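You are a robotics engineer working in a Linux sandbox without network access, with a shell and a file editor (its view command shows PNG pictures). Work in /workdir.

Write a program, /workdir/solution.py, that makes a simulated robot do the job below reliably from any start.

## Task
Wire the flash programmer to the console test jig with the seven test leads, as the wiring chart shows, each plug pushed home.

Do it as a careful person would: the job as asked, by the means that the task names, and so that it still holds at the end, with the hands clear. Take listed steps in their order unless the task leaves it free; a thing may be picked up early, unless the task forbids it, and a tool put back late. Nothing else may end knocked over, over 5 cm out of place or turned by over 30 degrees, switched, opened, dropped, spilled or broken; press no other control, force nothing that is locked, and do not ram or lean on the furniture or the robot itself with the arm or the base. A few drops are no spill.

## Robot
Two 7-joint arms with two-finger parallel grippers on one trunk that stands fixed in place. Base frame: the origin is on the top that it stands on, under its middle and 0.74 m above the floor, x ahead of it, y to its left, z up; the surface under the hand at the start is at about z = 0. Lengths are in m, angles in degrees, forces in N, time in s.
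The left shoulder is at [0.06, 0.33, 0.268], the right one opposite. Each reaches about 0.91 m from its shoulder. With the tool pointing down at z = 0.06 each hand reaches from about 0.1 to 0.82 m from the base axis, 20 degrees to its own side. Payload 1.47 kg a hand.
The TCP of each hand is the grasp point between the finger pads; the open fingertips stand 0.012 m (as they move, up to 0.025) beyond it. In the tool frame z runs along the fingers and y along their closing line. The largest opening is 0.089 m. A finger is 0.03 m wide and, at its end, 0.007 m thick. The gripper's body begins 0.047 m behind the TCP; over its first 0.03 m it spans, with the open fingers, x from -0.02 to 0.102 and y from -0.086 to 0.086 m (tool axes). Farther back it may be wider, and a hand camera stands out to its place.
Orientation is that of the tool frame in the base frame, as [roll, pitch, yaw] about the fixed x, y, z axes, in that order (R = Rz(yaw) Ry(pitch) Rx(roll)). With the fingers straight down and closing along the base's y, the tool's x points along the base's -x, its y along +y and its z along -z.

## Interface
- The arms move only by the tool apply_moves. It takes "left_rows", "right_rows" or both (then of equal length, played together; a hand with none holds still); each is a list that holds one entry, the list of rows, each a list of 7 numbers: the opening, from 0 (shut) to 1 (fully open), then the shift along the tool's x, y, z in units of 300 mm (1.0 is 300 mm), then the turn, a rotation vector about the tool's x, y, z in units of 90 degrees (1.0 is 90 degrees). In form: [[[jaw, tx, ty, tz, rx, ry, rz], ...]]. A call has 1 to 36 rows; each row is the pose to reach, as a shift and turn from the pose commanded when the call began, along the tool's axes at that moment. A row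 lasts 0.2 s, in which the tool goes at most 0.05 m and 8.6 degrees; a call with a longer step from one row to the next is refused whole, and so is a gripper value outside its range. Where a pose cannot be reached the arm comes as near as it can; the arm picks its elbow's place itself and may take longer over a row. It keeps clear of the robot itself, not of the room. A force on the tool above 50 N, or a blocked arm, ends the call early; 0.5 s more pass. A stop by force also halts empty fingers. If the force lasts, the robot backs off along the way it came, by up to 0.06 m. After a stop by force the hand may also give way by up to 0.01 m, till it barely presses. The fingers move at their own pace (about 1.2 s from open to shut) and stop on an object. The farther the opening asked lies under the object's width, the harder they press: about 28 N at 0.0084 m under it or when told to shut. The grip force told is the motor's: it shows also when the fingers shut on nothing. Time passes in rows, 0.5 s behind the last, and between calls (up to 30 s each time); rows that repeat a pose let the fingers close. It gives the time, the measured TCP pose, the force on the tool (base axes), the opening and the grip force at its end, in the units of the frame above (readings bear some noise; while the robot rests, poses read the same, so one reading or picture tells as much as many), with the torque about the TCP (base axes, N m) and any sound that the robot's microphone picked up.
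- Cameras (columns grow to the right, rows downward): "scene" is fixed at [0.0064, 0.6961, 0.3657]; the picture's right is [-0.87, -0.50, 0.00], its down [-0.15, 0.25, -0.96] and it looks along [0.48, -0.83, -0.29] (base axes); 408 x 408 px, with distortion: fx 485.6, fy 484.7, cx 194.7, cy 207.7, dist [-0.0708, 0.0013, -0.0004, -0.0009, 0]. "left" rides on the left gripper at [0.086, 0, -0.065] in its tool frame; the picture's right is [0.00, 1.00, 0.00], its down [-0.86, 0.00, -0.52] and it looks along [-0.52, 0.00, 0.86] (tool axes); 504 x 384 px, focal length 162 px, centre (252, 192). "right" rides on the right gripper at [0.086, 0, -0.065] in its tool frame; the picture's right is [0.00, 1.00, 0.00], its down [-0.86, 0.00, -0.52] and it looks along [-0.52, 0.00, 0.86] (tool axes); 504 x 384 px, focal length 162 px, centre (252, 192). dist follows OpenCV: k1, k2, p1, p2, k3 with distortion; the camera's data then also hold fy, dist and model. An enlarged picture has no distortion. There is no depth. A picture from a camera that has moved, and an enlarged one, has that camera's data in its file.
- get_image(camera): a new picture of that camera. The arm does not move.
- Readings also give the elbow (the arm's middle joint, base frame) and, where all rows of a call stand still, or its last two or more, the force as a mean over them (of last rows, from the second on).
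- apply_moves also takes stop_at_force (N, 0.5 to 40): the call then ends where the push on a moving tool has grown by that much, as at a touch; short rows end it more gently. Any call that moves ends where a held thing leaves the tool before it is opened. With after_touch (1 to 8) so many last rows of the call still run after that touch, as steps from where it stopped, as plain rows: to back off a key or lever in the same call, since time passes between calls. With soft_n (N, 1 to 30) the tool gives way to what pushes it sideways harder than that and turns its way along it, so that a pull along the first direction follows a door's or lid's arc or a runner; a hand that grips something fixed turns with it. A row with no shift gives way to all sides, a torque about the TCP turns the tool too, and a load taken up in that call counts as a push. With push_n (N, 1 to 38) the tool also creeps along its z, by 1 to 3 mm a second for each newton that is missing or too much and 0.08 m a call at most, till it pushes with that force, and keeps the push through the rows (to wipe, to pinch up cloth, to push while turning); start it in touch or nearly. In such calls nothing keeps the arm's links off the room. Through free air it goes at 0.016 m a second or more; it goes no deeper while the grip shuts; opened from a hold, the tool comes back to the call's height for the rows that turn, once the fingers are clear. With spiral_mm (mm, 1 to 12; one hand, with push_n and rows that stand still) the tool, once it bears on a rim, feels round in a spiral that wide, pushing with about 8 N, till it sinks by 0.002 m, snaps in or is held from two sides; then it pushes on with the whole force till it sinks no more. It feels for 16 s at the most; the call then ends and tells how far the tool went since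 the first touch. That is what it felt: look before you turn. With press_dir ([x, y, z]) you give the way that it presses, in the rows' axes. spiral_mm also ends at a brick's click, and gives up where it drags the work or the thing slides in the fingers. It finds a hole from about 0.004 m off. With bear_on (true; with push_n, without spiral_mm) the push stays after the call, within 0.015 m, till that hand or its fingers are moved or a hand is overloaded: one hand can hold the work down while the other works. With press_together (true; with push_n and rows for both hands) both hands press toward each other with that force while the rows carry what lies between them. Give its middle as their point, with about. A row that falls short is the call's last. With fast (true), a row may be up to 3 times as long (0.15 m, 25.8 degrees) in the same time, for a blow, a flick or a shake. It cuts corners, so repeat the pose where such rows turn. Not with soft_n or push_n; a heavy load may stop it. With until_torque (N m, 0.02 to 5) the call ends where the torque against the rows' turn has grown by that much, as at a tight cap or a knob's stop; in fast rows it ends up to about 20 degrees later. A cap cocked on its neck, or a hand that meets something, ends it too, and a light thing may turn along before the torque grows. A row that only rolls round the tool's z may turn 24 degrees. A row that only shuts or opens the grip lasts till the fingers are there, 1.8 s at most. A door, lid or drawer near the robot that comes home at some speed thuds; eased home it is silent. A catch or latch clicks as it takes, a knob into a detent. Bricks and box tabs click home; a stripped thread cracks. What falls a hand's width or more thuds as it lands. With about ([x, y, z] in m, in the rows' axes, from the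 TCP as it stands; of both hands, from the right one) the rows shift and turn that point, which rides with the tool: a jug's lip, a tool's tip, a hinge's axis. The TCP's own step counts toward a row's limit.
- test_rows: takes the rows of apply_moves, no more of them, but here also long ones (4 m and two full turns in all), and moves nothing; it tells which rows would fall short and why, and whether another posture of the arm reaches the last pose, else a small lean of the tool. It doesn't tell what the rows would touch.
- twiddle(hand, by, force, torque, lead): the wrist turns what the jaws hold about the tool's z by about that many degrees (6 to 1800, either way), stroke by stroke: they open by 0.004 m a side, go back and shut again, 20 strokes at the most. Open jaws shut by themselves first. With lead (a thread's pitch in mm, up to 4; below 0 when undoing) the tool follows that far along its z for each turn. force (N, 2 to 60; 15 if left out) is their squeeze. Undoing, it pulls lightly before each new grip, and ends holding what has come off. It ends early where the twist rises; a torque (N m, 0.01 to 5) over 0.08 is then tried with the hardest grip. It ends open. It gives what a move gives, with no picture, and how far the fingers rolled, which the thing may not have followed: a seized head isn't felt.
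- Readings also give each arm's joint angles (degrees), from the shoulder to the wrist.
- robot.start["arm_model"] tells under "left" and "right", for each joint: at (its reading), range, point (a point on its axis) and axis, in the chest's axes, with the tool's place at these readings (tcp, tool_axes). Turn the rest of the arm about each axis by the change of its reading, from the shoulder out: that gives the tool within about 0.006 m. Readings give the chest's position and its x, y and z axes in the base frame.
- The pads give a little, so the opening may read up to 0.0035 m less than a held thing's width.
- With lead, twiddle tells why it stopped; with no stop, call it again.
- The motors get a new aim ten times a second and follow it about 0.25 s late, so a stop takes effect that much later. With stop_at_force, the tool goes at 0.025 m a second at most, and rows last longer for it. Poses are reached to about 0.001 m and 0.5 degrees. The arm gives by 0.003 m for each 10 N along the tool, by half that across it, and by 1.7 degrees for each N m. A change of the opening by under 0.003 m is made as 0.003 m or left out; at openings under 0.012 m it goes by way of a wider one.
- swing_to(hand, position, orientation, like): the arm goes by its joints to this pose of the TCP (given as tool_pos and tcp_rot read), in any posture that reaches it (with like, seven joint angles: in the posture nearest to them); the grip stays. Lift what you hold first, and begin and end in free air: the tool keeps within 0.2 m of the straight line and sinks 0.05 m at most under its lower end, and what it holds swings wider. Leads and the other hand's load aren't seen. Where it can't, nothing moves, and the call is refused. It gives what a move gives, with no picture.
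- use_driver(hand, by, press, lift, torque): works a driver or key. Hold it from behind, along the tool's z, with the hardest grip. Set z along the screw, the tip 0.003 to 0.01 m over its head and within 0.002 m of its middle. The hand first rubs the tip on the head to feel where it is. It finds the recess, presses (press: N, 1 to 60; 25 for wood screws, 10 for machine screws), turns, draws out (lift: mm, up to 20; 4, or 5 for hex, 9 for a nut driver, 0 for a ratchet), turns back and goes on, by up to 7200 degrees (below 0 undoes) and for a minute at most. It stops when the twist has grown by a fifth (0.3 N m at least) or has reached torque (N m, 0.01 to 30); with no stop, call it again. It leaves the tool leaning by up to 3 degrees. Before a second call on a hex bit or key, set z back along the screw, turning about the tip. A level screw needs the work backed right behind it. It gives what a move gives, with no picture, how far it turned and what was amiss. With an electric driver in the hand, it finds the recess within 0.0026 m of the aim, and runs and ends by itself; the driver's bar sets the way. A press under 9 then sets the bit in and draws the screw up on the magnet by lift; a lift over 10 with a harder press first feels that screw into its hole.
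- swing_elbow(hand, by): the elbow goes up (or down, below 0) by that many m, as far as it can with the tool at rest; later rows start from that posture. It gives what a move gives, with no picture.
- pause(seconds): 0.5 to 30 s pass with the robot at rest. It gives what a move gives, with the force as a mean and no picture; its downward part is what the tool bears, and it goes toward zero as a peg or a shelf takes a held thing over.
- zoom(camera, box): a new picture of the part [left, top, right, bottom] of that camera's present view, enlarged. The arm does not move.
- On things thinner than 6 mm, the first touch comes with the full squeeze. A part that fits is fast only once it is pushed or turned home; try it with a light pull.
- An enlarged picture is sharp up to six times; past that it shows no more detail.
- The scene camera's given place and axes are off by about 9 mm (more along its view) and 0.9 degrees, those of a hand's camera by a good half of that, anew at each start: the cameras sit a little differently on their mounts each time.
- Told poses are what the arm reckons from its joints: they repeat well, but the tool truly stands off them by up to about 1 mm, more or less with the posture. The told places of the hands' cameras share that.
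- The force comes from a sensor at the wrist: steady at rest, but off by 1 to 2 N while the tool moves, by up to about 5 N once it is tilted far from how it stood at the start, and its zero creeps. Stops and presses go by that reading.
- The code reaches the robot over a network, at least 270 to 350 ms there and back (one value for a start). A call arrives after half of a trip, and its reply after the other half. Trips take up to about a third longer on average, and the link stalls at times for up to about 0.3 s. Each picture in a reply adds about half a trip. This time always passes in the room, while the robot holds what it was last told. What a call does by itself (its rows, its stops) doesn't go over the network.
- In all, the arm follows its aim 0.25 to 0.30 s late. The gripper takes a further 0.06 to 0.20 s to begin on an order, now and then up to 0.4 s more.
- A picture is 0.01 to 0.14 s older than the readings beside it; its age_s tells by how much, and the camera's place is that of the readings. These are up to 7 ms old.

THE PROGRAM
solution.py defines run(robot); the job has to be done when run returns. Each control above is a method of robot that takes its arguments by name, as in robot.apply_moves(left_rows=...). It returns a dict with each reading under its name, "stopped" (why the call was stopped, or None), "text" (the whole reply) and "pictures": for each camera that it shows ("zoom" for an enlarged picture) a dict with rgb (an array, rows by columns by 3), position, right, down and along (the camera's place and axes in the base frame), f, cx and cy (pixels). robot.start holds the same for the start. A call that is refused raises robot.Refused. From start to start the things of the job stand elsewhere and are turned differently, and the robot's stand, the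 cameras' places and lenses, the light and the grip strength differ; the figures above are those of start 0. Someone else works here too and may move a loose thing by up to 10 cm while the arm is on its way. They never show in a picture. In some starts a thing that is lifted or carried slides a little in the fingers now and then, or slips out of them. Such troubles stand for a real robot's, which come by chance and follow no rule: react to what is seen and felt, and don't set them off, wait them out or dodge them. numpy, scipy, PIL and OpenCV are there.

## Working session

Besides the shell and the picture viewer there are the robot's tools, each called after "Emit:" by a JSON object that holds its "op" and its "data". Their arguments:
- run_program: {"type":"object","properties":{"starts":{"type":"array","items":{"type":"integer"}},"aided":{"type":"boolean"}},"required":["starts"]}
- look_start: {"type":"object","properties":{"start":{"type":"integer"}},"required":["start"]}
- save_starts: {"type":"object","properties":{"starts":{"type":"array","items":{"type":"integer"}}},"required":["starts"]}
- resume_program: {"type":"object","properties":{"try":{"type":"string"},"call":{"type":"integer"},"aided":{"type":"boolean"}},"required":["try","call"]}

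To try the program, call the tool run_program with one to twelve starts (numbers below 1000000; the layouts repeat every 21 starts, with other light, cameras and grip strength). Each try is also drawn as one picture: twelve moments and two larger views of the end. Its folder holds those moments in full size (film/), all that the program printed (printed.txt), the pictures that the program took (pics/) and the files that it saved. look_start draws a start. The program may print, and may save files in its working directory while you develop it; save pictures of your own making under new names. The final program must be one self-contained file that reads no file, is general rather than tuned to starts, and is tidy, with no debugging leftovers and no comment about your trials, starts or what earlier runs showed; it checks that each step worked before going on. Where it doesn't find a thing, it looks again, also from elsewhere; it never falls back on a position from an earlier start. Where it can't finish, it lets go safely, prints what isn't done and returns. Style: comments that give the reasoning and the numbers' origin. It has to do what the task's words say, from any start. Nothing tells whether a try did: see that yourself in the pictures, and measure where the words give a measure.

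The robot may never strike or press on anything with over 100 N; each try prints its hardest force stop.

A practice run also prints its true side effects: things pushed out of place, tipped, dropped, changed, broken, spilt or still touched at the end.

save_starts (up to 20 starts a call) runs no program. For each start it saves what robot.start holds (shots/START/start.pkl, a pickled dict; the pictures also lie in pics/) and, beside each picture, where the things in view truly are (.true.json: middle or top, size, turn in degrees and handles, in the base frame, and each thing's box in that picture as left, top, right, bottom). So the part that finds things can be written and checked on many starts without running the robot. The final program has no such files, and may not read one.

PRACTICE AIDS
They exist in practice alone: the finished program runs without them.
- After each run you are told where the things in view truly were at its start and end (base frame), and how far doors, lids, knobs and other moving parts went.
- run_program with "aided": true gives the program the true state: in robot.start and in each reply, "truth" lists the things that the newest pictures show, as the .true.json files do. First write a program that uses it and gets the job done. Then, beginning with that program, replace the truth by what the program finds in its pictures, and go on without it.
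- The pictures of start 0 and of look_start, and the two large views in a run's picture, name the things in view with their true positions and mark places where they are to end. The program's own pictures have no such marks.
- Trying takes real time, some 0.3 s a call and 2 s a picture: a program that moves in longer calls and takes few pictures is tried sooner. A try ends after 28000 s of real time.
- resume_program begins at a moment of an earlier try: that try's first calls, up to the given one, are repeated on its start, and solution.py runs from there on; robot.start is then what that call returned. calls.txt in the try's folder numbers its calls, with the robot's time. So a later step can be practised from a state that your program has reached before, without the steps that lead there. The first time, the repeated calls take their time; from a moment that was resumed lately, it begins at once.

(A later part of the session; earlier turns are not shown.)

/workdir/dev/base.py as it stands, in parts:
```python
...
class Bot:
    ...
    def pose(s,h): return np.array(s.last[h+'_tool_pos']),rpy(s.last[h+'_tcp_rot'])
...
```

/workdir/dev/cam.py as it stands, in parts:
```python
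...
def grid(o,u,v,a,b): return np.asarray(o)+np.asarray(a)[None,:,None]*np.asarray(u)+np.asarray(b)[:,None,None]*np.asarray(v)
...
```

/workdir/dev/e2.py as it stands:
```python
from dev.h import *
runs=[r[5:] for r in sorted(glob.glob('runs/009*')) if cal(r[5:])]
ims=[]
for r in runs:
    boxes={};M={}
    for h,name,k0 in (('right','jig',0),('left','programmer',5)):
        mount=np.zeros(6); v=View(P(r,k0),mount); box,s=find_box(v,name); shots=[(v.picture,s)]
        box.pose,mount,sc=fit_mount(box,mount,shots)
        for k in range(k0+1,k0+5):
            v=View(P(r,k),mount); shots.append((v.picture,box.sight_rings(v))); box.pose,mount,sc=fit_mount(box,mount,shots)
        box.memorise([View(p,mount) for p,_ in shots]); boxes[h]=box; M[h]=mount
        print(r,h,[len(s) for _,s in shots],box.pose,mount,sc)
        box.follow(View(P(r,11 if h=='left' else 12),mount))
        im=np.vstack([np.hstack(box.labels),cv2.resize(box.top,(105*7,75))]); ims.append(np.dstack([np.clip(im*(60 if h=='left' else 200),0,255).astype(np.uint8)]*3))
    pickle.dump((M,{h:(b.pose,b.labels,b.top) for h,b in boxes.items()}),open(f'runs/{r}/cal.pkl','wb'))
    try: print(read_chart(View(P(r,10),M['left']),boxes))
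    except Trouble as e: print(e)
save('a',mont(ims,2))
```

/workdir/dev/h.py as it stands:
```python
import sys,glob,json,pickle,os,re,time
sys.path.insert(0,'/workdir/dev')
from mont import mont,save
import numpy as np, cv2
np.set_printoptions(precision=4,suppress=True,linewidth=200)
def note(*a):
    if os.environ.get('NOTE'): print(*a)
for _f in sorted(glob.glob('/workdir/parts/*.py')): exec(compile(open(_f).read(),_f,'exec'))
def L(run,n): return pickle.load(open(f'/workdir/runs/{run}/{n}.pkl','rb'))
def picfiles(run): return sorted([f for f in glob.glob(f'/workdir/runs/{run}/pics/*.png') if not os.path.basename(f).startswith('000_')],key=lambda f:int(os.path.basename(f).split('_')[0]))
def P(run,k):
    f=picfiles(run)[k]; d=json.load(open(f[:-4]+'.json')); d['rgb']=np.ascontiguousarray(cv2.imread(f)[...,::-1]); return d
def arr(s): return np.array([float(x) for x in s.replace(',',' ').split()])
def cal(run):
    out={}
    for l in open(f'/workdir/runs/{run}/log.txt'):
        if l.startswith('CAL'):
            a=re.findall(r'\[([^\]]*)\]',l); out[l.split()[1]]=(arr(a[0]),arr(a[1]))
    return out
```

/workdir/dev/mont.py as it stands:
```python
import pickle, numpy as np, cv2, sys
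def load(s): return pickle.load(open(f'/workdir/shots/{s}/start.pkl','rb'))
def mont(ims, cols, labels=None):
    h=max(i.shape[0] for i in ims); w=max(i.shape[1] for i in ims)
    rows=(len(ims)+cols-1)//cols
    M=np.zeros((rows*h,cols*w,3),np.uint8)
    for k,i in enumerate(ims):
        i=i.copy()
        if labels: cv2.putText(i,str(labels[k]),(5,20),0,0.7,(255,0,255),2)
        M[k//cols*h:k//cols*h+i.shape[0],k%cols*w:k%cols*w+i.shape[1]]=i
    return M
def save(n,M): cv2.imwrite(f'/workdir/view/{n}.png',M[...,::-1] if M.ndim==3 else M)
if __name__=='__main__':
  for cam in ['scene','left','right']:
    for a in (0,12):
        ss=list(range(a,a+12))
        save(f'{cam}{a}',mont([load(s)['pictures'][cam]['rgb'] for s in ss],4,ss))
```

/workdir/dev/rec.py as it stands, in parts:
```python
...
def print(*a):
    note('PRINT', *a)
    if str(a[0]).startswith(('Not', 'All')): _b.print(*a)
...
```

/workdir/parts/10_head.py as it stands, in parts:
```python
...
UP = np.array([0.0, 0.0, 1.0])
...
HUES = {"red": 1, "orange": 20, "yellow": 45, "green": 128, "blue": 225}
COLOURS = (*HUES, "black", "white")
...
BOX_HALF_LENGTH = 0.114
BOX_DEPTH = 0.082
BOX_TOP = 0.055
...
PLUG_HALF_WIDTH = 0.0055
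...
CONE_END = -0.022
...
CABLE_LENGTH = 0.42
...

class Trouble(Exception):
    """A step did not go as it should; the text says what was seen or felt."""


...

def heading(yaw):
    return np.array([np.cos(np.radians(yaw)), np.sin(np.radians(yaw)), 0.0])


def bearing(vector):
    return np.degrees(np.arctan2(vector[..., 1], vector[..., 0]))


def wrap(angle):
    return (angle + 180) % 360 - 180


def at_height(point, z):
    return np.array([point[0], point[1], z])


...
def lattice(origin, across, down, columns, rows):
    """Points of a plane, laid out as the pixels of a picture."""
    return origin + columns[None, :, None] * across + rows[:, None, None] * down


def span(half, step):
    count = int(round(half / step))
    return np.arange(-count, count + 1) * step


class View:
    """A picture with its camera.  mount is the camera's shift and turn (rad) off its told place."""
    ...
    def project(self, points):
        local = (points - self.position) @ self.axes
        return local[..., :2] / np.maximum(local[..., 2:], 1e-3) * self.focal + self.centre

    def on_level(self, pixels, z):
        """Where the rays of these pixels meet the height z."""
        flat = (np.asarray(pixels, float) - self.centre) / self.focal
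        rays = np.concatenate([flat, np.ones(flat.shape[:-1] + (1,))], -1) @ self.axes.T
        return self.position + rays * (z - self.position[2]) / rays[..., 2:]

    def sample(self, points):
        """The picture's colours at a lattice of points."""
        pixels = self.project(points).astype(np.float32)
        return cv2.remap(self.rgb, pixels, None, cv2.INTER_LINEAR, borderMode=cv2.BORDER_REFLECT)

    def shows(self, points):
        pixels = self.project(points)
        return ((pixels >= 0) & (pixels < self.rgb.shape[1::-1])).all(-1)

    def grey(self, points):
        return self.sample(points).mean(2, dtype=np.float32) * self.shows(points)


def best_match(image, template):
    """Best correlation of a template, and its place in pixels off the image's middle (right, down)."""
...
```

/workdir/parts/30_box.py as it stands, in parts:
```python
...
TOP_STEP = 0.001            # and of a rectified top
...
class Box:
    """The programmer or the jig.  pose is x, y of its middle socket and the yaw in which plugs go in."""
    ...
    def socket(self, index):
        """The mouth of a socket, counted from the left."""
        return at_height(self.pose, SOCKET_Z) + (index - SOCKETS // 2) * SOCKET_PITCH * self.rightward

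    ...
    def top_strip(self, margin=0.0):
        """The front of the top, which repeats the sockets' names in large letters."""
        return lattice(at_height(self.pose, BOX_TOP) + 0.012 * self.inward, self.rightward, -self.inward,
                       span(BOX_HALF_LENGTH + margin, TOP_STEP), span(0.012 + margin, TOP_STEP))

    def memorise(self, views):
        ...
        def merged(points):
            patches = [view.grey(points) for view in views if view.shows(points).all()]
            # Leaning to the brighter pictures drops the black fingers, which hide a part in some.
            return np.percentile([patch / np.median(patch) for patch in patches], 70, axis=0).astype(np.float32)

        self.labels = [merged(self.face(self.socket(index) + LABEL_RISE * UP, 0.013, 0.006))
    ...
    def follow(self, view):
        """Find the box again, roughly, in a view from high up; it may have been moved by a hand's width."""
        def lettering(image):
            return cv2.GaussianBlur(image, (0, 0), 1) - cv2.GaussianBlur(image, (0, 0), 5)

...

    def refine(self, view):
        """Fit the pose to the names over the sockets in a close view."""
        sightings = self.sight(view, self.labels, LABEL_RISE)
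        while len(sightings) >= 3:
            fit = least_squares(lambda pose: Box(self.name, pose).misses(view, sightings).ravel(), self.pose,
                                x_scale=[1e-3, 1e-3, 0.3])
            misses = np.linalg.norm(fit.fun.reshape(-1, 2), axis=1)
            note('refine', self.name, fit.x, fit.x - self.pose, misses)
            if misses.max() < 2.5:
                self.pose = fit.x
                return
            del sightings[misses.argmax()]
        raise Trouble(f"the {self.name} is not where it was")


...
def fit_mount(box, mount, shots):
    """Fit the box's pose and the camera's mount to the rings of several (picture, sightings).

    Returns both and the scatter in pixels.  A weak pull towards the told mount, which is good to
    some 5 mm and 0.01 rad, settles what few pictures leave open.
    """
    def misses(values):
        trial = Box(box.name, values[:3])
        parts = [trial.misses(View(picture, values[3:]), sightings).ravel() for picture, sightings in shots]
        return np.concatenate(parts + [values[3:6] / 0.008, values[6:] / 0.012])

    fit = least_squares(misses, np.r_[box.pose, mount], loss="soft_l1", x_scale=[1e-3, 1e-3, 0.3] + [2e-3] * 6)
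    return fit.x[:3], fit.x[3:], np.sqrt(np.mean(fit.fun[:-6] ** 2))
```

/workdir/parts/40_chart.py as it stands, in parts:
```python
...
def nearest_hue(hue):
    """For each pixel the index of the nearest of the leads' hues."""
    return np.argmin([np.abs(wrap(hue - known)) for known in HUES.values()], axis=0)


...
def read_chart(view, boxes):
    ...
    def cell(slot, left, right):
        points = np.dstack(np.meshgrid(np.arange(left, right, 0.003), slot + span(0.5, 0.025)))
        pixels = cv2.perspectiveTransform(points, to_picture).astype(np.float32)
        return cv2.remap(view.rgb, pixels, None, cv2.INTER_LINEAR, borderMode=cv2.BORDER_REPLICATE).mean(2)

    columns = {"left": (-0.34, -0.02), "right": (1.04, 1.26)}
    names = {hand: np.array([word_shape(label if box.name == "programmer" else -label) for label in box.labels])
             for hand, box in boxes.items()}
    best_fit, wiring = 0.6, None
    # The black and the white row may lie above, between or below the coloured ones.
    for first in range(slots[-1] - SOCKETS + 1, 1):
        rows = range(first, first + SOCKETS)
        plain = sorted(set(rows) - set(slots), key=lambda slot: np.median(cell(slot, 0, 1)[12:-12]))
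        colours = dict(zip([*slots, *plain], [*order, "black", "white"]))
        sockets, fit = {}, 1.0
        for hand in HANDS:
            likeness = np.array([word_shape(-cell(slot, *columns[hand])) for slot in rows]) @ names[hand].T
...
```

```bash
cd /workdir && python - <<'E'
s=open('parts/10_head.py').read()
s=s.replace("cv2.BORDER_REFLECT","cv2.BORDER_REPLICATE").replace(" * self.shows(points)\n","\n")
s=s.replace('''def heading(yaw):
    return np.array([np.cos(np.radians(yaw)), np.sin(np.radians(yaw)), 0.0])
''','''def heading(yaw):
    angle = np.radians(yaw)
    return np.stack([np.cos(angle), np.sin(angle), 0 * angle], -1)
''').replace('''def at_height(point, z):
    return np.array([point[0], point[1], z])
''','''def at_height(points, z):
    return np.asarray(points) * [1, 1, 0] + z * UP


def apart(first, second):
    """Distance as seen from above."""
    return np.linalg.norm((first - second)[..., :2], axis=-1)
''')
open('parts/10_head.py','w').write(s)
s=open('parts/30_box.py').read()
s=s.replace("np.sqrt(np.mean(fit.fun[:-6] ** 2))","np.percentile(np.abs(fit.fun[:-6]), 85)")
s=s.replace('''            patches = [view.grey(points) for view in views if view.shows(points).all()]
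            # Leaning to the brighter pictures drops the black fingers, which hide a part in some.
            return np.percentile([patch / np.median(patch) for patch in patches], 70, axis=0).astype(np.float32)
''','''            patches = [np.where(view.shows(points), view.grey(points), np.nan) for view in views
                       if view.shows(points).mean() > 0.7]
            # Leaning to the brighter pictures drops the black fingers, which hide a part in some.
            ranked = np.sort(np.nan_to_num([patch / np.nanmedian(patch) for patch in patches]), axis=0)
            return ranked[-2].astype(np.float32)
''')
open('parts/30_box.py','w').write(s)
s=open('parts/40_chart.py').read()
s=s.replace("best_fit, wiring = 0.6, None","best_fit, wiring = 0.5, None")
open('parts/40_chart.py','w').write(s)
E
cat > parts/50_bench.py <<'E'

# ---------------------------------------------------------------- leads

# The spread between a lead's brightest and darkest channel, as a part of the bench's brightness.
CHROMAS = {"red": 0.7, "orange": 0.8, "yellow": 0.85, "green": 0.36, "blue": 0.5}
LINK = 0.006                # spacing of the points of a traced lead
LEAD_LINKS = round((CABLE_LENGTH - 2 * CONE_END) / LINK)
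MAP_STEP = 0.001


def colour_shares(rgb, window):
    """How much of each pixel each lead's colour fills, from 0 to 1.

    Leads are thin, so the median of a window is the bare bench there; dividing by it takes out
    the light, the shadows and the camera's colour cast.
    """
    bench = cv2.medianBlur(rgb, window).astype(np.float32) + 1
    ratio = (rgb + np.float32(1)) / bench
    hue, saturation, value = cv2.split(cv2.cvtColor(ratio, cv2.COLOR_RGB2HSV))
    tint = np.clip((saturation - 0.1) / 0.12, 0, 1)
    nearest = nearest_hue(hue)
    shares = {colour: (nearest == index) * (np.abs(wrap(hue - known)) < 25) * tint * saturation * value / CHROMAS[colour]
              for index, (colour, known) in enumerate(HUES.items())}
    plain = np.clip((0.2 - saturation * value) / 0.1, 0, 1)
    shares["black"] = plain * (0.85 - value) / 0.45
    # White is 1.4 times as bright as the bench, unless the camera saturates first.
    shares["white"] = plain * (ratio.min(2) - 1.04) / np.clip(250 / bench.max(2) - 1.04, 0.15, 0.36)
    return {colour: np.clip(share, 0, 1).astype(np.float32) for colour, share in shares.items()}


def patch(position, yaw, back, front, half_width, step=0.002):
    """Points of a rectangle that lies along yaw, for one pose or many; the points are the last axis but one."""
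    along, across = (grid.reshape(-1, 1) for grid in np.meshgrid(np.arange(back, front + 1e-6, step), span(half_width, step)))
    return position[..., None, :] + along * heading(yaw)[..., None, :] + across * heading(yaw + 90)[..., None, :]


@dataclass
class End:
    """A loose end of a lead.  path runs from its plug's middle along the lead; yaw is where the pin points."""
    colour: str
    path: np.ndarray
    yaw: float
    seen: bool

    @property
    def position(self):
        return self.path[0]


class Bench:
    """A part of the bench as seen from above, laid out from pictures: rows run along x, columns along y."""

    def __init__(self, views, boxes, middle, half_depth, half_width):
        self.views, self.boxes = views, boxes
        self.points = lattice(at_height(middle, PLUG_HALF_WIDTH), heading(90), heading(0),
                              span(half_width, MAP_STEP), span(half_depth, MAP_STEP))
        self.shares = {colour: np.zeros(self.points.shape[:2], np.float32) for colour in COLOURS}
        nearest = np.full(self.points.shape[:2], np.inf)
        for view in views:
            distance = np.where(self.open_to(view), apart(self.points, view.position), np.inf)
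            for colour, share in colour_shares(view.sample(self.points), 51).items():
                self.shares[colour] = np.where(distance < nearest, share, self.shares[colour])
            nearest = np.minimum(nearest, distance)

    def open_to(self, view):
        """Where the picture shows the bench itself, not a box, what stands behind the boxes, or the robot."""
        clear = view.shows(self.points)
        for foot, radius in ROBOT_FEET:
            clear &= apart(self.points, foot) > radius
        for box in self.boxes.values():
            clear &= self.points[..., 0] < box.pose[0] + BOX_DEPTH
            for height in (0, BOX_TOP):
                clear &= box.distance(self.points + (view.position - self.points) * height / view.position[2]) > 0.002
        return clear

    def at(self, image, points):
        """An image of the map's size, read at points."""
        cells = (points - self.points[0, 0]) / MAP_STEP
        return ndimage.map_coordinates(image, [cells[..., 0], cells[..., 1]], order=1)

    def plugs(self, colour):
        """(score, middle, yaw) of what looks like a loose plug of this colour, the best first."""
        share = self.shares[colour]
        thick = ndimage.uniform_filter(share, 9)
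        near = ndimage.maximum_filter(share, 5)
        yaws = np.arange(0.0, 360, 6)[:, None]
        found = []
        for cell in np.argwhere((thick > 0.45) & (ndimage.gaussian_filter(share, 4) ==
                                                  ndimage.maximum_filter(ndimage.gaussian_filter(share, 4), 15))):
            middles = patch(self.points[tuple(cell)], yaws[:, 0], -0.010, 0.010, 0.002)

            def mean(image, back, front, half_width, aside=0.0):
                return self.at(image, patch(middles + aside * heading(yaws + 90), yaws, back, front, half_width)).mean(-1)

            # A body with bare flanks and front, a cone behind it and then the cable.
            scores = (mean(share, -0.011, 0.011, 0.004) - mean(share, 0.015, 0.021, 0.006) / 2
                      - mean(share, -0.012, 0.012, 0, 0.010) / 2 - mean(share, -0.012, 0.012, 0, -0.010) / 2
                      + (mean(share, -0.020, -0.014, 0.002) + mean(near, -0.045, -0.027, 0) - 2) / 4)
            best = np.unravel_index(scores.argmax(), scores.shape)
            found.append((scores[best], middles[best], yaws[best[0], 0]))
        kept = []
        for entry in sorted(found, key=lambda entry: -entry[0]):
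            if entry[0] > 0.25 and all(apart(entry[1], other[1]) > 0.011 for other in kept):
                kept.append(entry)
        return kept

    def trace(self, colour, start, yaw):
        """Follow a cable from the middle of its plug: the points, and how clearly it shows at each.

        A beam search keeps many ways open, so it bridges the stretches that other leads hide.
        """
        ridge = np.clip(2 * (self.shares[colour] - ndimage.uniform_filter(self.shares[colour], 15)), 0, 1)
        ridge = ndimage.gaussian_filter(ridge, 0.7)
        turns = np.array([0.0, -6, 6, -15, 15, -28, 28])
        paths = (start - np.arange(4)[:, None] * LINK * heading(yaw))[None]
        ways, totals = np.array([yaw + 180.0]), np.zeros(1)
        while paths.shape[1] <= LEAD_LINKS:
            new_ways = ways[:, None] + turns
            steps = LINK * heading(new_ways)
            ends = paths[:, -1:] + steps
            new_totals = (totals[:, None] + self.at(ridge, ends) + self.at(ridge, ends - steps / 2)
                          - (turns / 30) ** 2).ravel()
            order = np.argsort(-new_totals)
            states = np.round(np.column_stack([ends.reshape(-1, 3)[:, :2] / 0.002, new_ways.ravel() / 12]))[order]
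            chosen = order[np.sort(np.unique(states @ [1e6, 1e3, 1], return_index=True)[1])[:120]]
            paths = np.concatenate([paths[chosen // len(turns)], ends.reshape(-1, 1, 3)[chosen]], axis=1)
            ways, totals = new_ways.ravel()[chosen], new_totals[chosen]
        return paths[0], self.at(self.shares[colour], paths[0])

    def loose_ends(self, colour, plugged):
        """The loose ends of a lead; plugged lists (middle, yaw) of those of its plugs that sit in a socket."""
        ends = []
        for score, middle, yaw in self.plugs(colour)[:5]:
            path, strength = self.trace(colour, middle, yaw)
            shown = np.mean(strength[4:30] > 0.25)
            note('   cand', colour, score, middle, yaw, shown)
            if shown > 0.4:
                ends.append((score + shown / 2, End(colour, path, yaw, True)))
        ends = [end for _, end in sorted(ends, key=lambda entry: -entry[0])][:2 - len(plugged)]
        if len(ends) + len(plugged) == 1:
            ends.append(self.far_end(colour, *(plugged[0] if plugged else (ends[0].position, ends[0].yaw))))
        return ends

    def far_end(self, colour, middle, yaw):
        """The end whose plug is hidden, traced from the other one; past the last that shows it runs straight on."""
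        view = min(self.views, key=lambda view: apart(view.position, middle))
        path, _ = self.trace(colour, view.on_level(view.project(middle), PLUG_HALF_WIDTH), yaw)
        return End(colour, path[::-1], bearing(path[-1] - path[-3]), False)

    def clearance(self, colour, own):
        """A map of the distance to the nearest other thing; near the points own, that colour does not count."""
        mine = np.zeros(self.points.shape[:2], np.uint8)
        cells = np.round((own - self.points[0, 0])[:, 1::-1] / MAP_STEP).astype(np.int32)
        cv2.polylines(mine, [cells], False, 1, 22)
        taken = np.zeros(mine.shape, bool)
        for other, share in self.shares.items():
            blobs, _ = ndimage.label(share > 0.4, np.ones((3, 3)))
            if other in HUES:
                taken |= (blobs > 0) & ~((other == colour) & (mine > 0))
            else:
                # Shadows and glints keep close to the lead; another lead also shows farther off.
                reach = np.bincount(blobs[mine == 0], minlength=blobs.max() + 1)
                taken |= (blobs > 0) & (reach[blobs] > 25) & ~((other == colour) & (mine > 0))
        return ndimage.distance_transform_edt(~taken) * MAP_STEP

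E
python - <<'E'
s=open('/workdir/parts/10_head.py').read()
s=s.replace('''

class Trouble''','''
# Middle and radius of what the robot itself stands on: its two arms and its camera's pole.
ROBOT_FEET = [(np.array([0.06, 0.33, 0]), 0.068), (np.array([0.06, -0.33, 0]), 0.068), (np.array([0.02, 0, 0]), 0.075)]


class Trouble''',1)
open('/workdir/parts/10_head.py','w').write(s)
E
cat >> dev/h.py <<'E'
def loadcal(r):
    M,B=L(r,'cal'); boxes={}
    for h,n in (('left','programmer'),('right','jig')):
        b=Box(n,B[h][0]); b.labels,b.top=B[h][1:]; boxes[h]=b
    return M,boxes
RGB=dict(red=(255,0,0),orange=(255,140,0),yellow=(255,255,0),green=(0,200,0),blue=(0,80,255),black=(0,0,0),white=(255,255,255))
def drawbench(b,ends,raw=False,flip=True):
    im=np.full(b.points.shape,128.)
    for c in COLOURS: im+=b.shares[c][...,None]*(np.array(RGB[c])-128)
    im=np.clip(im,0,255).astype(np.uint8)
    if raw:
        im=b.views[0].sample(b.points)
        if len(b.views)>1: im=np.where(b.points[...,1:2]>0,im,b.views[1].sample(b.points))
        im=np.ascontiguousarray(im)
    px=lambda p: tuple(int(x) for x in np.round((p-b.points[0,0])[1::-1]/MAP_STEP))
    for e in ends:
        for p in e.path[:45:2]: cv2.circle(im,px(p),1,(255,0,255),-1)
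        cv2.circle(im,px(e.position),14,(255,0,255) if e.seen else (0,255,255),1); cv2.line(im,px(e.position),px(e.position+0.035*heading(e.yaw)),(0,255,255),1)
    return np.ascontiguousarray(im[::-1,::-1]) if flip else im
E
python dev/e2.py | grep -c black; cat > dev/e3.py <<'E'
from dev.h import *
runs=[r[5:] for r in sorted(glob.glob('runs/009*')) if cal(r[5:])]
ims=[]
for r in runs:
    M,boxes=loadcal(r); t=time.time()
    vs=[View(P(r,11),M['left']),View(P(r,12),M['right'])]
    for v,b in zip(vs,boxes.values()): b.follow(v)
    t1=time.time()
    b=Bench(vs,boxes,np.array([0.26,-0.02,0]),0.26,0.48); t2=time.time()
    ends=[e for c in COLOURS for e in b.loose_ends(c,[])]
    print(r,len(ends),sum(e.seen for e in ends),t1-t,t2-t1,time.time()-t2)
    ims.append(drawbench(b,ends)[40:460])
save('a',mont(ims[:6],2,runs)); save('b',mont(ims[6:],2,runs[6:]))
E
NOTE=1 python dev/e3.py > /tmp/o.txt; grep -v cand /tmp/o.txt | cut -c1-100; grep cand /tmp/o.txt | awk '$3<0.55 || $NF<0.7'
```

```text
11
follow programmer 0.9323403835296631 [0.0008 0.0006 0.    ]
follow jig 0.6475034356117249 [ 0. -0.  0.]
009_start10 14 14 2.3616511821746826 1.3779492378234863 2.3980491161346436
follow programmer 0.940779983997345 [0.0008 0.0006 0.    ]
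follow jig 0.6897270083427429 [0.0012 0.0001 0.    ]
009_start12 14 14 1.5702550411224365 1.2824790477752686 2.481907606124878
follow programmer 0.9153209924697876 [0.0015 0.0005 0.    ]
follow jig 0.7488146424293518 [0.0008 0.0006 0.    ]
009_start14 14 14 1.722841739654541 1.1656486988067627 2.2549281120300293
follow programmer 0.9255530834197998 [ 0.0006 -0.0003  0.    ]
follow jig 0.7572159767150879 [ 0.0005 -0.0001  0.    ]
009_start16 14 14 1.5670928955078125 1.226477861404419 2.3544585704803467
follow programmer 0.9299114346504211 [0.0007 0.0001 0.    ]
follow jig 0.6516611576080322 [ 0.0002 -0.0002  0.    ]
009_start19 14 14 1.5394203662872314 1.1566216945648193 2.0547866821289062
follow programmer 0.9240709543228149 [0.0006 0.0007 0.    ]
follow jig 0.7715182304382324 [0.0005 0.0008 0.    ]
009_start20 14 14 1.6149389743804932 1.1814289093017578 2.4864883422851562
follow programmer 0.9270810484886169 [0.0012 0.0005 0.    ]
follow jig 0.7852057814598083 [-0.     -0.0005  0.    ]
009_start3 14 14 1.5335159301757812 1.171417474746704 2.1424307823181152
follow programmer 0.9287127256393433 [0.0006 0.     0.    ]
follow jig 0.7901043891906738 [ 0.0012 -0.0006  0.    ]
009_start6 14 14 1.7294840812683105 1.1995861530303955 2.437476873397827
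follow programmer 0.9300684332847595 [0.0006 0.0007 0.    ]
follow jig 0.7384532690048218 [ 0.0012 -0.0001  0.    ]
009_start7 14 14 1.5342586040496826 1.1736013889312744 2.3657009601593018
follow programmer 0.9418749809265137 [0.0007 0.0004 0.    ]
follow jig 0.6791841387748718 [0.0007 0.0001 0.    ]
009_start8 14 14 1.5203440189361572 0.9867739677429199 2.356565237045288
follow programmer 0.9297460913658142 [0.0008 0.0006 0.    ]
follow jig 0.6744146943092346 [ 0.0005 -0.0006  0.    ]
009_start9 14 14 1.7568798065185547 1.1756353378295898 1.8399758338928223
   cand orange 0.47838384 [0.389  0.3068 0.0055] 6.0 0.0
   cand orange 0.47098154 [0.386  0.346  0.0055] 0.0 0.0
   cand green 0.26929685 [0.2956 0.34   0.0055] 78.0 0.8461538461538461
   cand black 0.54419255 [0.2087 0.3174 0.0055] 156.0 0.9615384615384616
   cand black 0.53342843 [0.2085 0.3444 0.0055] 192.0 0.9615384615384616
   cand black 0.44654486 [0.509  0.235  0.0055] 84.0 0.11538461538461539
   cand white 0.30300328 [ 0.464  -0.0757  0.0055] 60.0 0.07692307692307693
   cand orange 0.47382218 [0.387  0.3076 0.0055] 12.0 0.0
   cand orange 0.449139 [0.385  0.3458 0.0055] 6.0 0.0
   cand green 0.32762474 [0.295  0.342  0.0055] 78.0 0.8461538461538461
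   cand green 0.31070584 [0.311  0.342  0.0055] 0.0 0.0
   cand black 0.48913735 [0.2058 0.343  0.0055] 186.0 1.0
   cand black 0.4783875 [0.2077 0.3174 0.0055] 156.0 1.0
   cand black 0.4229552 [0.231  0.343  0.0055] 114.0 1.0
   cand orange 0.47252196 [0.332  0.347  0.0055] 0.0 0.0
   cand orange 0.4567021 [0.336  0.3068 0.0055] 6.0 0.0
   cand orange 0.25277555 [ 0.3582 -0.1909  0.0055] 114.0 0.15384615384615385
   cand green 0.36827224 [0.2426 0.341  0.0055] 78.0 0.8846153846153846
   cand black 0.5218854 [0.1541 0.3092 0.0055] 282.0 1.0
   cand black 0.46285108 [0.1818 0.3464 0.0055] 6.0 1.0
   cand orange 0.50712615 [0.385  0.4488 0.0055] 6.0 0.0
   cand orange 0.45136115 [0.389  0.4088 0.0055] 6.0 0.0
   cand orange 0.2688141 [ 0.391  -0.106   0.0055] 90.0 0.19230769230769232
   cand green 0.41202495 [0.2956 0.442  0.0055] 78.0 0.2692307692307692
   cand blue 0.2619722 [ 0.429  -0.207   0.0055] 90.0 0.19230769230769232
   cand black 0.514856 [0.2088 0.4462 0.0055] 186.0 0.9615384615384616
   cand black 0.47274262 [0.242  0.402  0.0055] 0.0 0.9615384615384616
   cand green 0.5108495 [0.2956 0.441  0.0055] 78.0 0.3076923076923077
   cand green 0.33733237 [0.2914 0.411  0.0055] 264.0 0.2692307692307692
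   cand black 0.5271462 [0.205  0.441  0.0055] 90.0 0.6538461538461539
   cand black 0.5242672 [0.2088 0.4182 0.0055] 156.0 0.38461538461538464
   cand black 0.5075551 [0.233  0.448  0.0055] 0.0 0.7692307692307693
   cand orange 0.5121277 [0.3261 0.398  0.0055] 186.0 0.0
   cand orange 0.4487387 [0.336  0.3588 0.0055] 6.0 0.0
   cand yellow 0.2526881 [ 0.135  -0.115   0.0055] 90.0 0.15384615384615385
   cand green 0.47913498 [0.244  0.395  0.0055] 78.0 0.3076923076923077
   cand green 0.2586468 [0.24   0.362  0.0055] 270.0 0.38461538461538464
   cand black 0.49406064 [0.1818 0.3992 0.0055] 6.0 1.0
   cand orange 0.49500257 [0.333  0.3978 0.0055] 6.0 0.0
   cand orange 0.41842937 [0.336  0.3586 0.0055] 12.0 0.0
   cand yellow 0.33965415 [ 0.332  -0.3444  0.0055] 102.0 0.11538461538461539
   cand green 0.4288489 [0.2426 0.392  0.0055] 78.0 0.9615384615384616
   cand black 0.5263049 [0.1548 0.3672 0.0055] 156.0 0.9615384615384616
   cand black 0.49657255 [ 0.2968 -0.1561  0.0055] 282.0 1.0
   cand black 0.4949633 [0.1538 0.394  0.0055] 186.0 1.0
   cand black 0.46739972 [0.1818 0.3974 0.0055] 6.0 1.0
   cand yellow 0.29146102 [0.2306 0.3062 0.0055] 264.0 0.15384615384615385
   cand green 0.6356224 [0.2456 0.442  0.0055] 78.0 0.3076923076923077
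   cand green 0.50727046 [0.241  0.411  0.0055] 270.0 0.8846153846153846
   cand green 0.25997072 [0.262  0.4446 0.0055] 354.0 0.0
   cand black 0.5479505 [0.1828 0.449  0.0055] 6.0 1.0
   cand black 0.5423266 [0.3742 0.1519 0.0055] 78.0 0.8846153846153846
   cand orange 0.5224462 [0.385  0.449  0.0055] 0.0 0.0
   cand orange 0.39362293 [0.387  0.4088 0.0055] 6.0 0.0
   cand green 0.6236362 [0.295  0.443  0.0055] 78.0 0.3076923076923077
   cand green 0.49498132 [0.29   0.41   0.0055] 270.0 0.8846153846153846
   cand green 0.29608184 [0.312  0.445  0.0055] 0.0 0.0
   cand black 0.49002823 [0.244  0.4042 0.0055] 6.0 1.0
   cand black 0.48685175 [0.2078 0.4188 0.0055] 156.0 0.38461538461538464
   cand black 0.47628224 [0.232  0.448  0.0055] 0.0 0.7692307692307693
   cand orange 0.26395112 [0.335  0.458  0.0055] 0.0 0.0
   cand blue 0.360606 [ 0.3738 -0.09    0.0055] 84.0 0.7307692307692307
   cand blue 0.35368973 [ 0.372  -0.12    0.0055] 270.0 0.8076923076923077
   cand black 0.91099495 [0.189  0.454  0.0055] 0.0 0.11538461538461539
   cand black 0.85790414 [0.162  0.451  0.0055] 180.0 0.4230769230769231
   cand black 0.51859343 [0.249  0.447  0.0055] 180.0 0.19230769230769232
   cand white 0.4107018 [0.3788 0.1961 0.0055] 78.0 1.0
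   cand orange 0.46816218 [0.385  0.448  0.0055] 0.0 0.0
   cand orange 0.45654774 [0.387  0.408  0.0055] 0.0 0.0
   cand green 0.6976635 [0.292  0.412  0.0055] 270.0 0.19230769230769232
   cand green 0.5020045 [0.3164 0.439  0.0055] 96.0 1.0
   cand blue 0.28141218 [ 0.4371 -0.0461  0.0055] 294.0 1.0
   cand black 0.6442755 [0.202  0.44   0.0055] 90.0 0.6538461538461539
```

View /workdir/view/b.png

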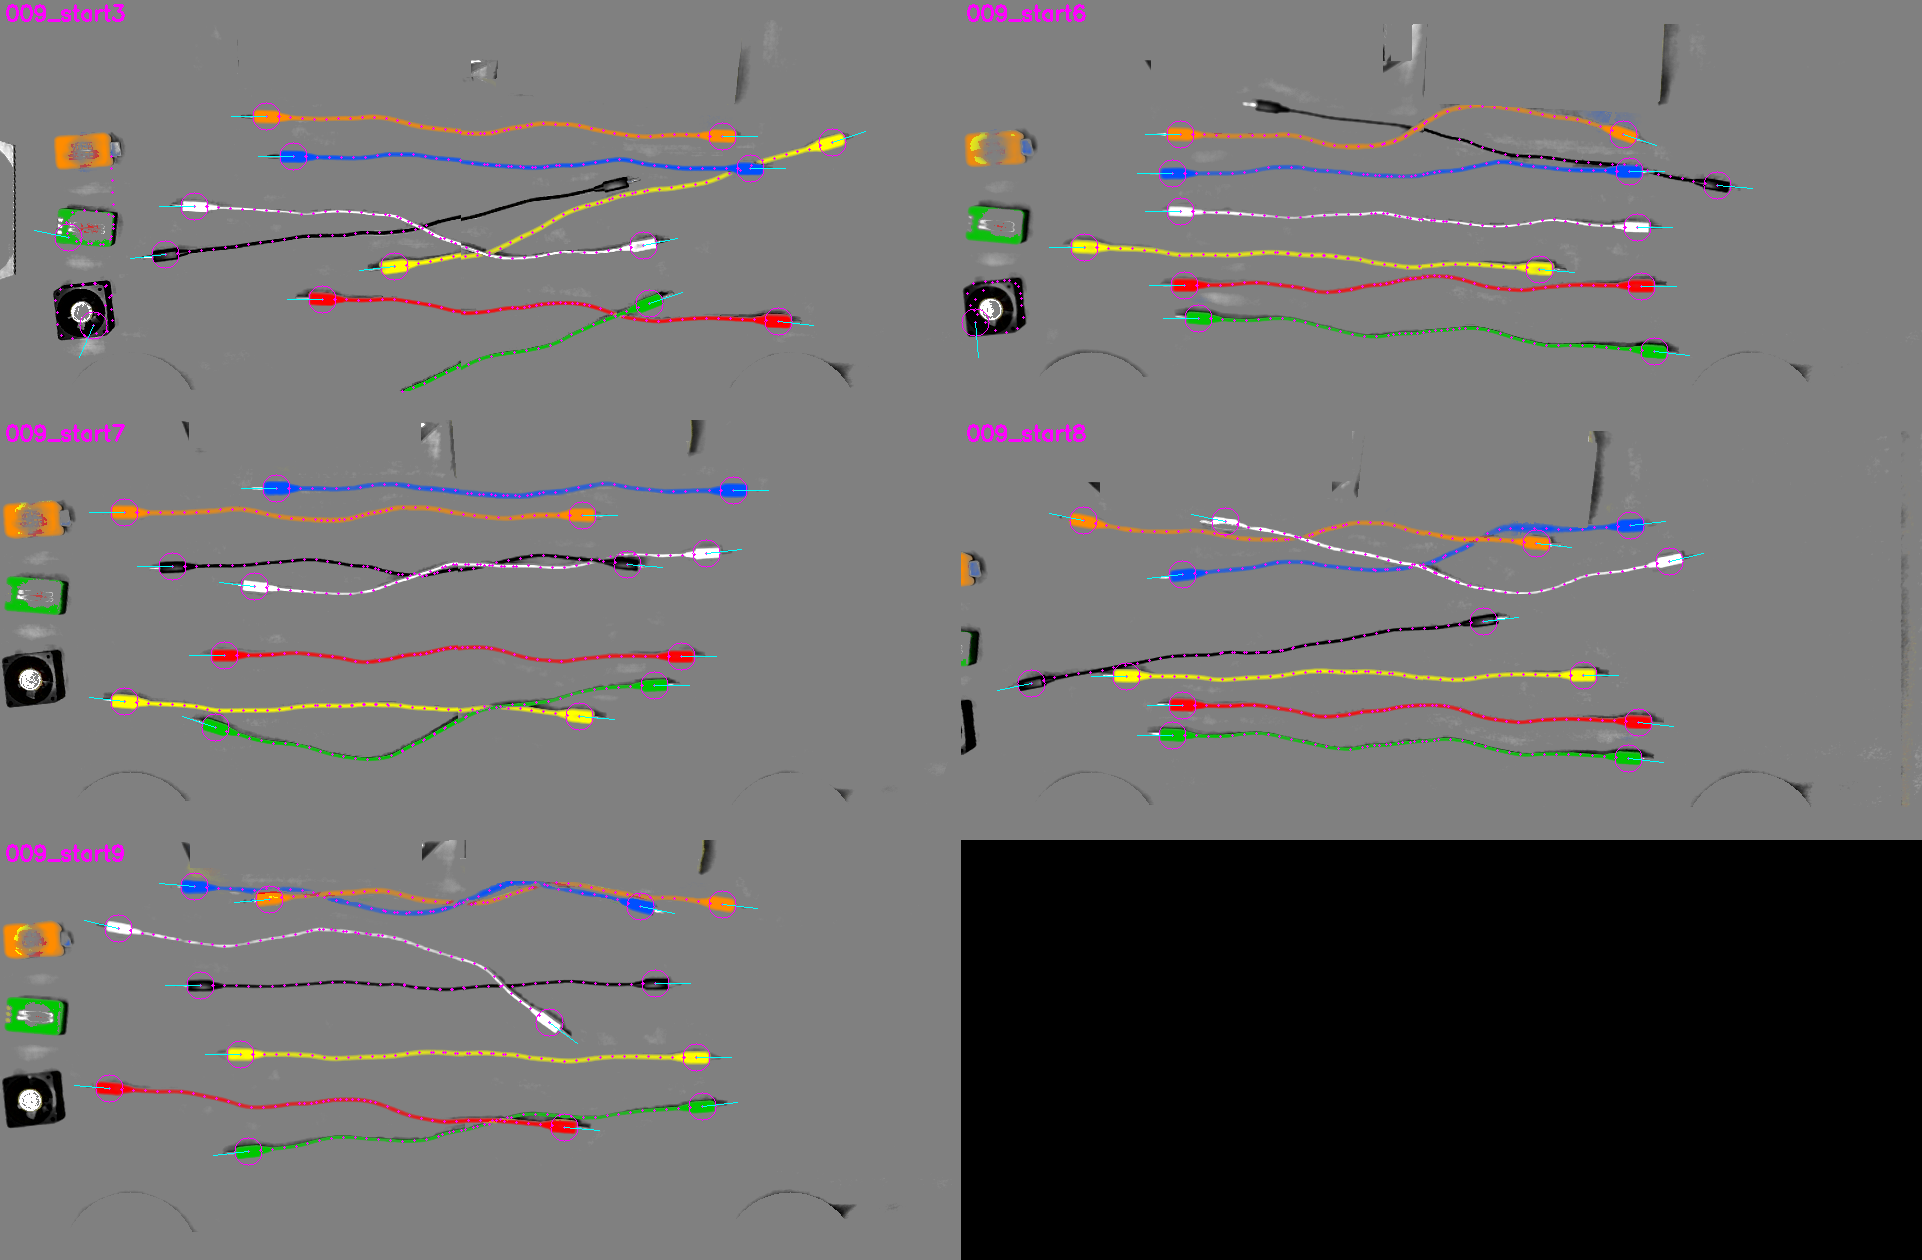

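```bash
cd /workdir && python - <<'E'
s=open('parts/50_bench.py').read()
a=s.index('def colour_shares'); b=s.index('    hue, saturation, value = cv2.split(cv2.cvtColor(ratio')
s=s[:a]+'''def bare_bench(rgb, visible):
    """The colour of the bench under a top view, and where things much bulkier than a plug lie on it.

    Leads are thin, so the median of a window is the bare bench there, with its light and shade.
    """
    filled = np.where(visible[..., None], rgb, np.median(rgb[visible][::7], axis=0).astype(np.uint8))
    coarse = cv2.resize(cv2.medianBlur(filled[::4, ::4].copy(), 33), rgb.shape[1::-1])
    ratio = (filled + np.float32(1)) / (coarse + np.float32(1))
    _, saturation, value = cv2.split(cv2.cvtColor(ratio, cv2.COLOR_RGB2HSV))
    unlike = ((saturation > 0.2) | (value < 0.6) | (value > 1.2)).astype(np.uint8)
    unlike = cv2.morphologyEx(unlike, cv2.MORPH_CLOSE, np.ones((3, 3)))
    cores, _ = ndimage.label(ndimage.uniform_filter(unlike.astype(np.float32), 35) > 0.8)
    bulky = (cores > 0) & (np.bincount(cores.ravel())[cores] > 100)
    bulky = ndimage.maximum_filter(bulky, 39)
    filled[bulky] = coarse[bulky]
    return cv2.medianBlur(filled, 45).astype(np.float32) + 1, bulky


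def colour_shares(rgb, bench):
    """How much of each pixel each lead's colour fills, from 0 to 1.

    Dividing by the bench's colour takes out the light, soft shadows and the camera's colour cast.
    """
    ratio = (rgb + np.float32(1)) / bench
'''+s[b:]
s=s.replace('''            distance = np.where(self.open_to(view), apart(self.points, view.position), np.inf)
            for colour, share in colour_shares(view.sample(self.points), 51).items():
                self.shares[colour] = np.where(distance < nearest, share, self.shares[colour])
            nearest''','''            rgb, visible = view.sample(self.points), self.open_to(view)
            bench, bulky = bare_bench(rgb, visible)
            distance = np.where(visible, apart(self.points, view.position), np.inf)
            for colour, share in colour_shares(rgb, bench).items():
                self.shares[colour] = np.where(distance < nearest, share * ~bulky, self.shares[colour])
            self.bulky = np.where(distance < nearest, bulky, self.bulky)
            nearest''')
s=s.replace('''        nearest = np.full(self.points.shape[:2], np.inf)
''','''        self.bulky = np.zeros(self.points.shape[:2], bool)
        nearest = np.full(self.points.shape[:2], np.inf)
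''')
a=s.index('        ends = []\n        for score, middle, yaw in self.plugs'); b=s.index('        if len(ends) + len(plugged) == 1')
s=s[:a]+'''        plugs, rated = self.plugs(colour)[:5], []
        for score, middle, yaw in plugs:
            path, strength = self.trace(colour, middle, yaw)
            shown = np.mean(strength[4:40] > 0.25)
            # A true plug has a cable that leads away from it, best of all to the other plug.
            meets = any(apart(path[-1], other[-2]) < 0.05 < apart(middle, other[-2]) for other in plugs + plugged)
            note('   cand', colour, score, middle, yaw, shown, meets)
            if shown > 0.4 and apart(path[:40][strength[:40] > 0.25], middle).max() > 0.09:
                rated.append((score + shown / 2 + meets / 2, End(colour, path, yaw, True)))
        ends = [end for _, end in sorted(rated, key=lambda entry: -entry[0])][:2 - len(plugged)]
'''+s[b:]
s=s.replace("taken = np.zeros(mine.shape, bool)","taken = self.bulky.copy()")
open('parts/50_bench.py','w').write(s)

s=open('parts/30_box.py').read()
a=s.index('        found = []\n        for turn in np.arange(-30'); b=s.index('    def refine')
s=s[:a]+'''        def search(turn, reach):
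            trial = Box(self.name, self.pose + [0, 0, turn])
            score, (right, down) = best_match(lettering(view.grey(trial.top_strip(reach))), lettering(self.top)[3:-3])
            trial.pose[:2] += (right * trial.rightward - down * trial.inward)[:2] * TOP_STEP
            return score, trial.pose

        # Small shifts are left to the close views, which are the more exact.
        note('follow', self.name, search(0, 0.005)[0])
        if search(0, 0.005)[0] < 0.6:
            score, pose = max((search(turn, 0.13) for turn in np.arange(-30, 31, 1.5)), key=lambda entry: entry[0])
            note('MOVED?', self.name, score, pose - self.pose)
            if score > 0.55:
                self.pose = pose

'''+s[b:]
s=s.replace("+ 0.012 * self.inward, self.rightward","+ 0.010 * self.inward, self.rightward").replace("span(0.012 + margin, TOP_STEP)","span(0.010 + margin, TOP_STEP)").replace("span(BOX_HALF_LENGTH + margin, TOP_STEP)","span(0.106 + margin, TOP_STEP)")
open('parts/30_box.py','w').write(s)
E
python dev/e2.py | grep -c black;NOTE=1 python dev/e3.py > /tmp/o.txt; grep -v cand /tmp/o.txt | cut -c1-60 | paste - - -; grep cand /tmp/o.txt | awk '$3<0.55 || $NF=="False"'
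```

```text
11
follow programmer 0.9323168396949768	follow jig 0.893772542476654	009_start10 14 14 0.02251124382019043 1.0399956703186035 1.1
follow programmer 0.9400539398193359	follow jig 0.8763285875320435	009_start12 14 14 0.019854307174682617 0.9169785976409912 1.
follow programmer 0.9139034152030945	follow jig 0.8406806588172913	009_start14 14 13 0.02176809310913086 0.9373471736907959 1.8
follow programmer 0.9287256598472595	follow jig 0.8557892441749573	009_start16 14 14 0.030680418014526367 1.3535494804382324 1.
follow programmer 0.9375678300857544	follow jig 0.9154819846153259	009_start19 14 14 0.029425859451293945 1.2901716232299805 1.
follow programmer 0.9270690679550171	follow jig 0.849307119846344	009_start20 14 14 0.033597469329833984 1.3029613494873047 1.
follow programmer 0.9287406802177429	follow jig 0.8797570466995239	009_start3 14 13 0.028499364852905273 1.1983699798583984 1.7
follow programmer 0.9372801184654236	follow jig 0.877665102481842	009_start6 14 14 0.028069734573364258 1.190335988998413 1.68
follow programmer 0.9360560178756714	follow jig 0.885600745677948	009_start7 14 14 0.022886037826538086 1.0099499225616455 1.2
follow programmer 0.9464789032936096	follow jig 0.8517418503761292	009_start8 14 14 0.021779775619506836 0.9115641117095947 1.3
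follow programmer 0.9337581992149353	follow jig 0.781944990158081	009_start9 14 14 0.019655227661132812 0.9373159408569336 2.1
   cand black 0.8416844 [0.5092 0.23   0.0055] 96.0 0.5277777777777778 False
   cand black 0.78282595 [0.5092 0.206  0.0055] 264.0 0.08333333333333333 False
   cand black 0.34460485 [0.5088 0.184  0.0055] 264.0 0.19444444444444445 False
   cand black 0.47285324 [0.5044 0.1818 0.0055] 264.0 0.1111111111111111 False
   cand black 0.39015955 [0.5068 0.2158 0.0055] 84.0 0.4166666666666667 False
   cand orange 0.2634324 [ 0.3582 -0.1909  0.0055] 114.0 0.1111111111111111 False
   cand green 0.98374695 [ 0.1532 -0.289   0.0055] 276.0 1.0 False
   cand orange 0.26610473 [ 0.391  -0.106   0.0055] 90.0 0.1388888888888889 False
   cand black 0.7133041 [0.508  0.006  0.0055] 0.0 0.5555555555555556 False
   cand black 0.49611795 [0.48   0.006  0.0055] 180.0 0.08333333333333333 False
   cand black 0.31455943 [0.4718 0.035  0.0055] 186.0 0.1388888888888889 False
   cand black 0.534665 [ 0.3373 -0.1138  0.0055] 258.0 1.0 True
   cand black 0.5229988 [ 0.443  -0.2168  0.0055] 174.0 0.2222222222222222 False
   cand black 0.43365538 [ 0.499  -0.2224  0.0055] 354.0 0.25 False
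   cand yellow 0.26384115 [ 0.135  -0.116   0.0055] 90.0 0.1111111111111111 False
   cand yellow 0.25254998 [ 0.1305 -0.0226  0.0055] 258.0 1.0 False
   cand yellow 0.34030986 [ 0.332  -0.3444  0.0055] 102.0 0.08333333333333333 False
   cand green 0.9687424 [ 0.177  -0.189   0.0055] 288.0 1.0 False
   cand black 0.48330295 [ 0.2968 -0.1561  0.0055] 282.0 1.0 True
   cand yellow 0.28441536 [0.232  0.306  0.0055] 270.0 0.1111111111111111 False
   cand black 0.53100646 [0.3742 0.1519 0.0055] 78.0 0.9444444444444444 True
   cand black 0.32447505 [ 0.445  -0.2466  0.0055] 354.0 0.6388888888888888 True
   cand black 0.32053503 [ 0.3164 -0.18    0.0055] 264.0 0.9444444444444444 False
   cand black 0.4316613 [ 0.499  -0.233   0.0055] 0.0 0.5 False
   cand black 0.37094206 [0.4735 0.0276 0.0055] 102.0 0.027777777777777776 False
   cand black 0.2831128 [ 0.4631 -0.236   0.0055] 186.0 0.1388888888888889 False
   cand blue 0.27470288 [ 0.371  -0.12    0.0055] 270.0 0.8888888888888888 False
   cand black 0.9021883 [0.189  0.454  0.0055] 0.0 0.08333333333333333 False
   cand black 0.84456766 [0.162  0.451  0.0055] 180.0 0.3888888888888889 False
   cand black 0.7660326 [0.457  0.063  0.0055] 0.0 0.3611111111111111 False
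   cand white 0.3458316 [0.3788 0.1971 0.0055] 78.0 1.0 True
   cand black 0.65523326 [0.51   0.035  0.0055] 0.0 0.19444444444444445 False
   cand black 0.5564034 [0.4779 0.0328 0.0055] 192.0 0.1111111111111111 False
   cand black 0.4102278 [ 0.111  -0.384   0.0055] 90.0 0.2777777777777778 False
```

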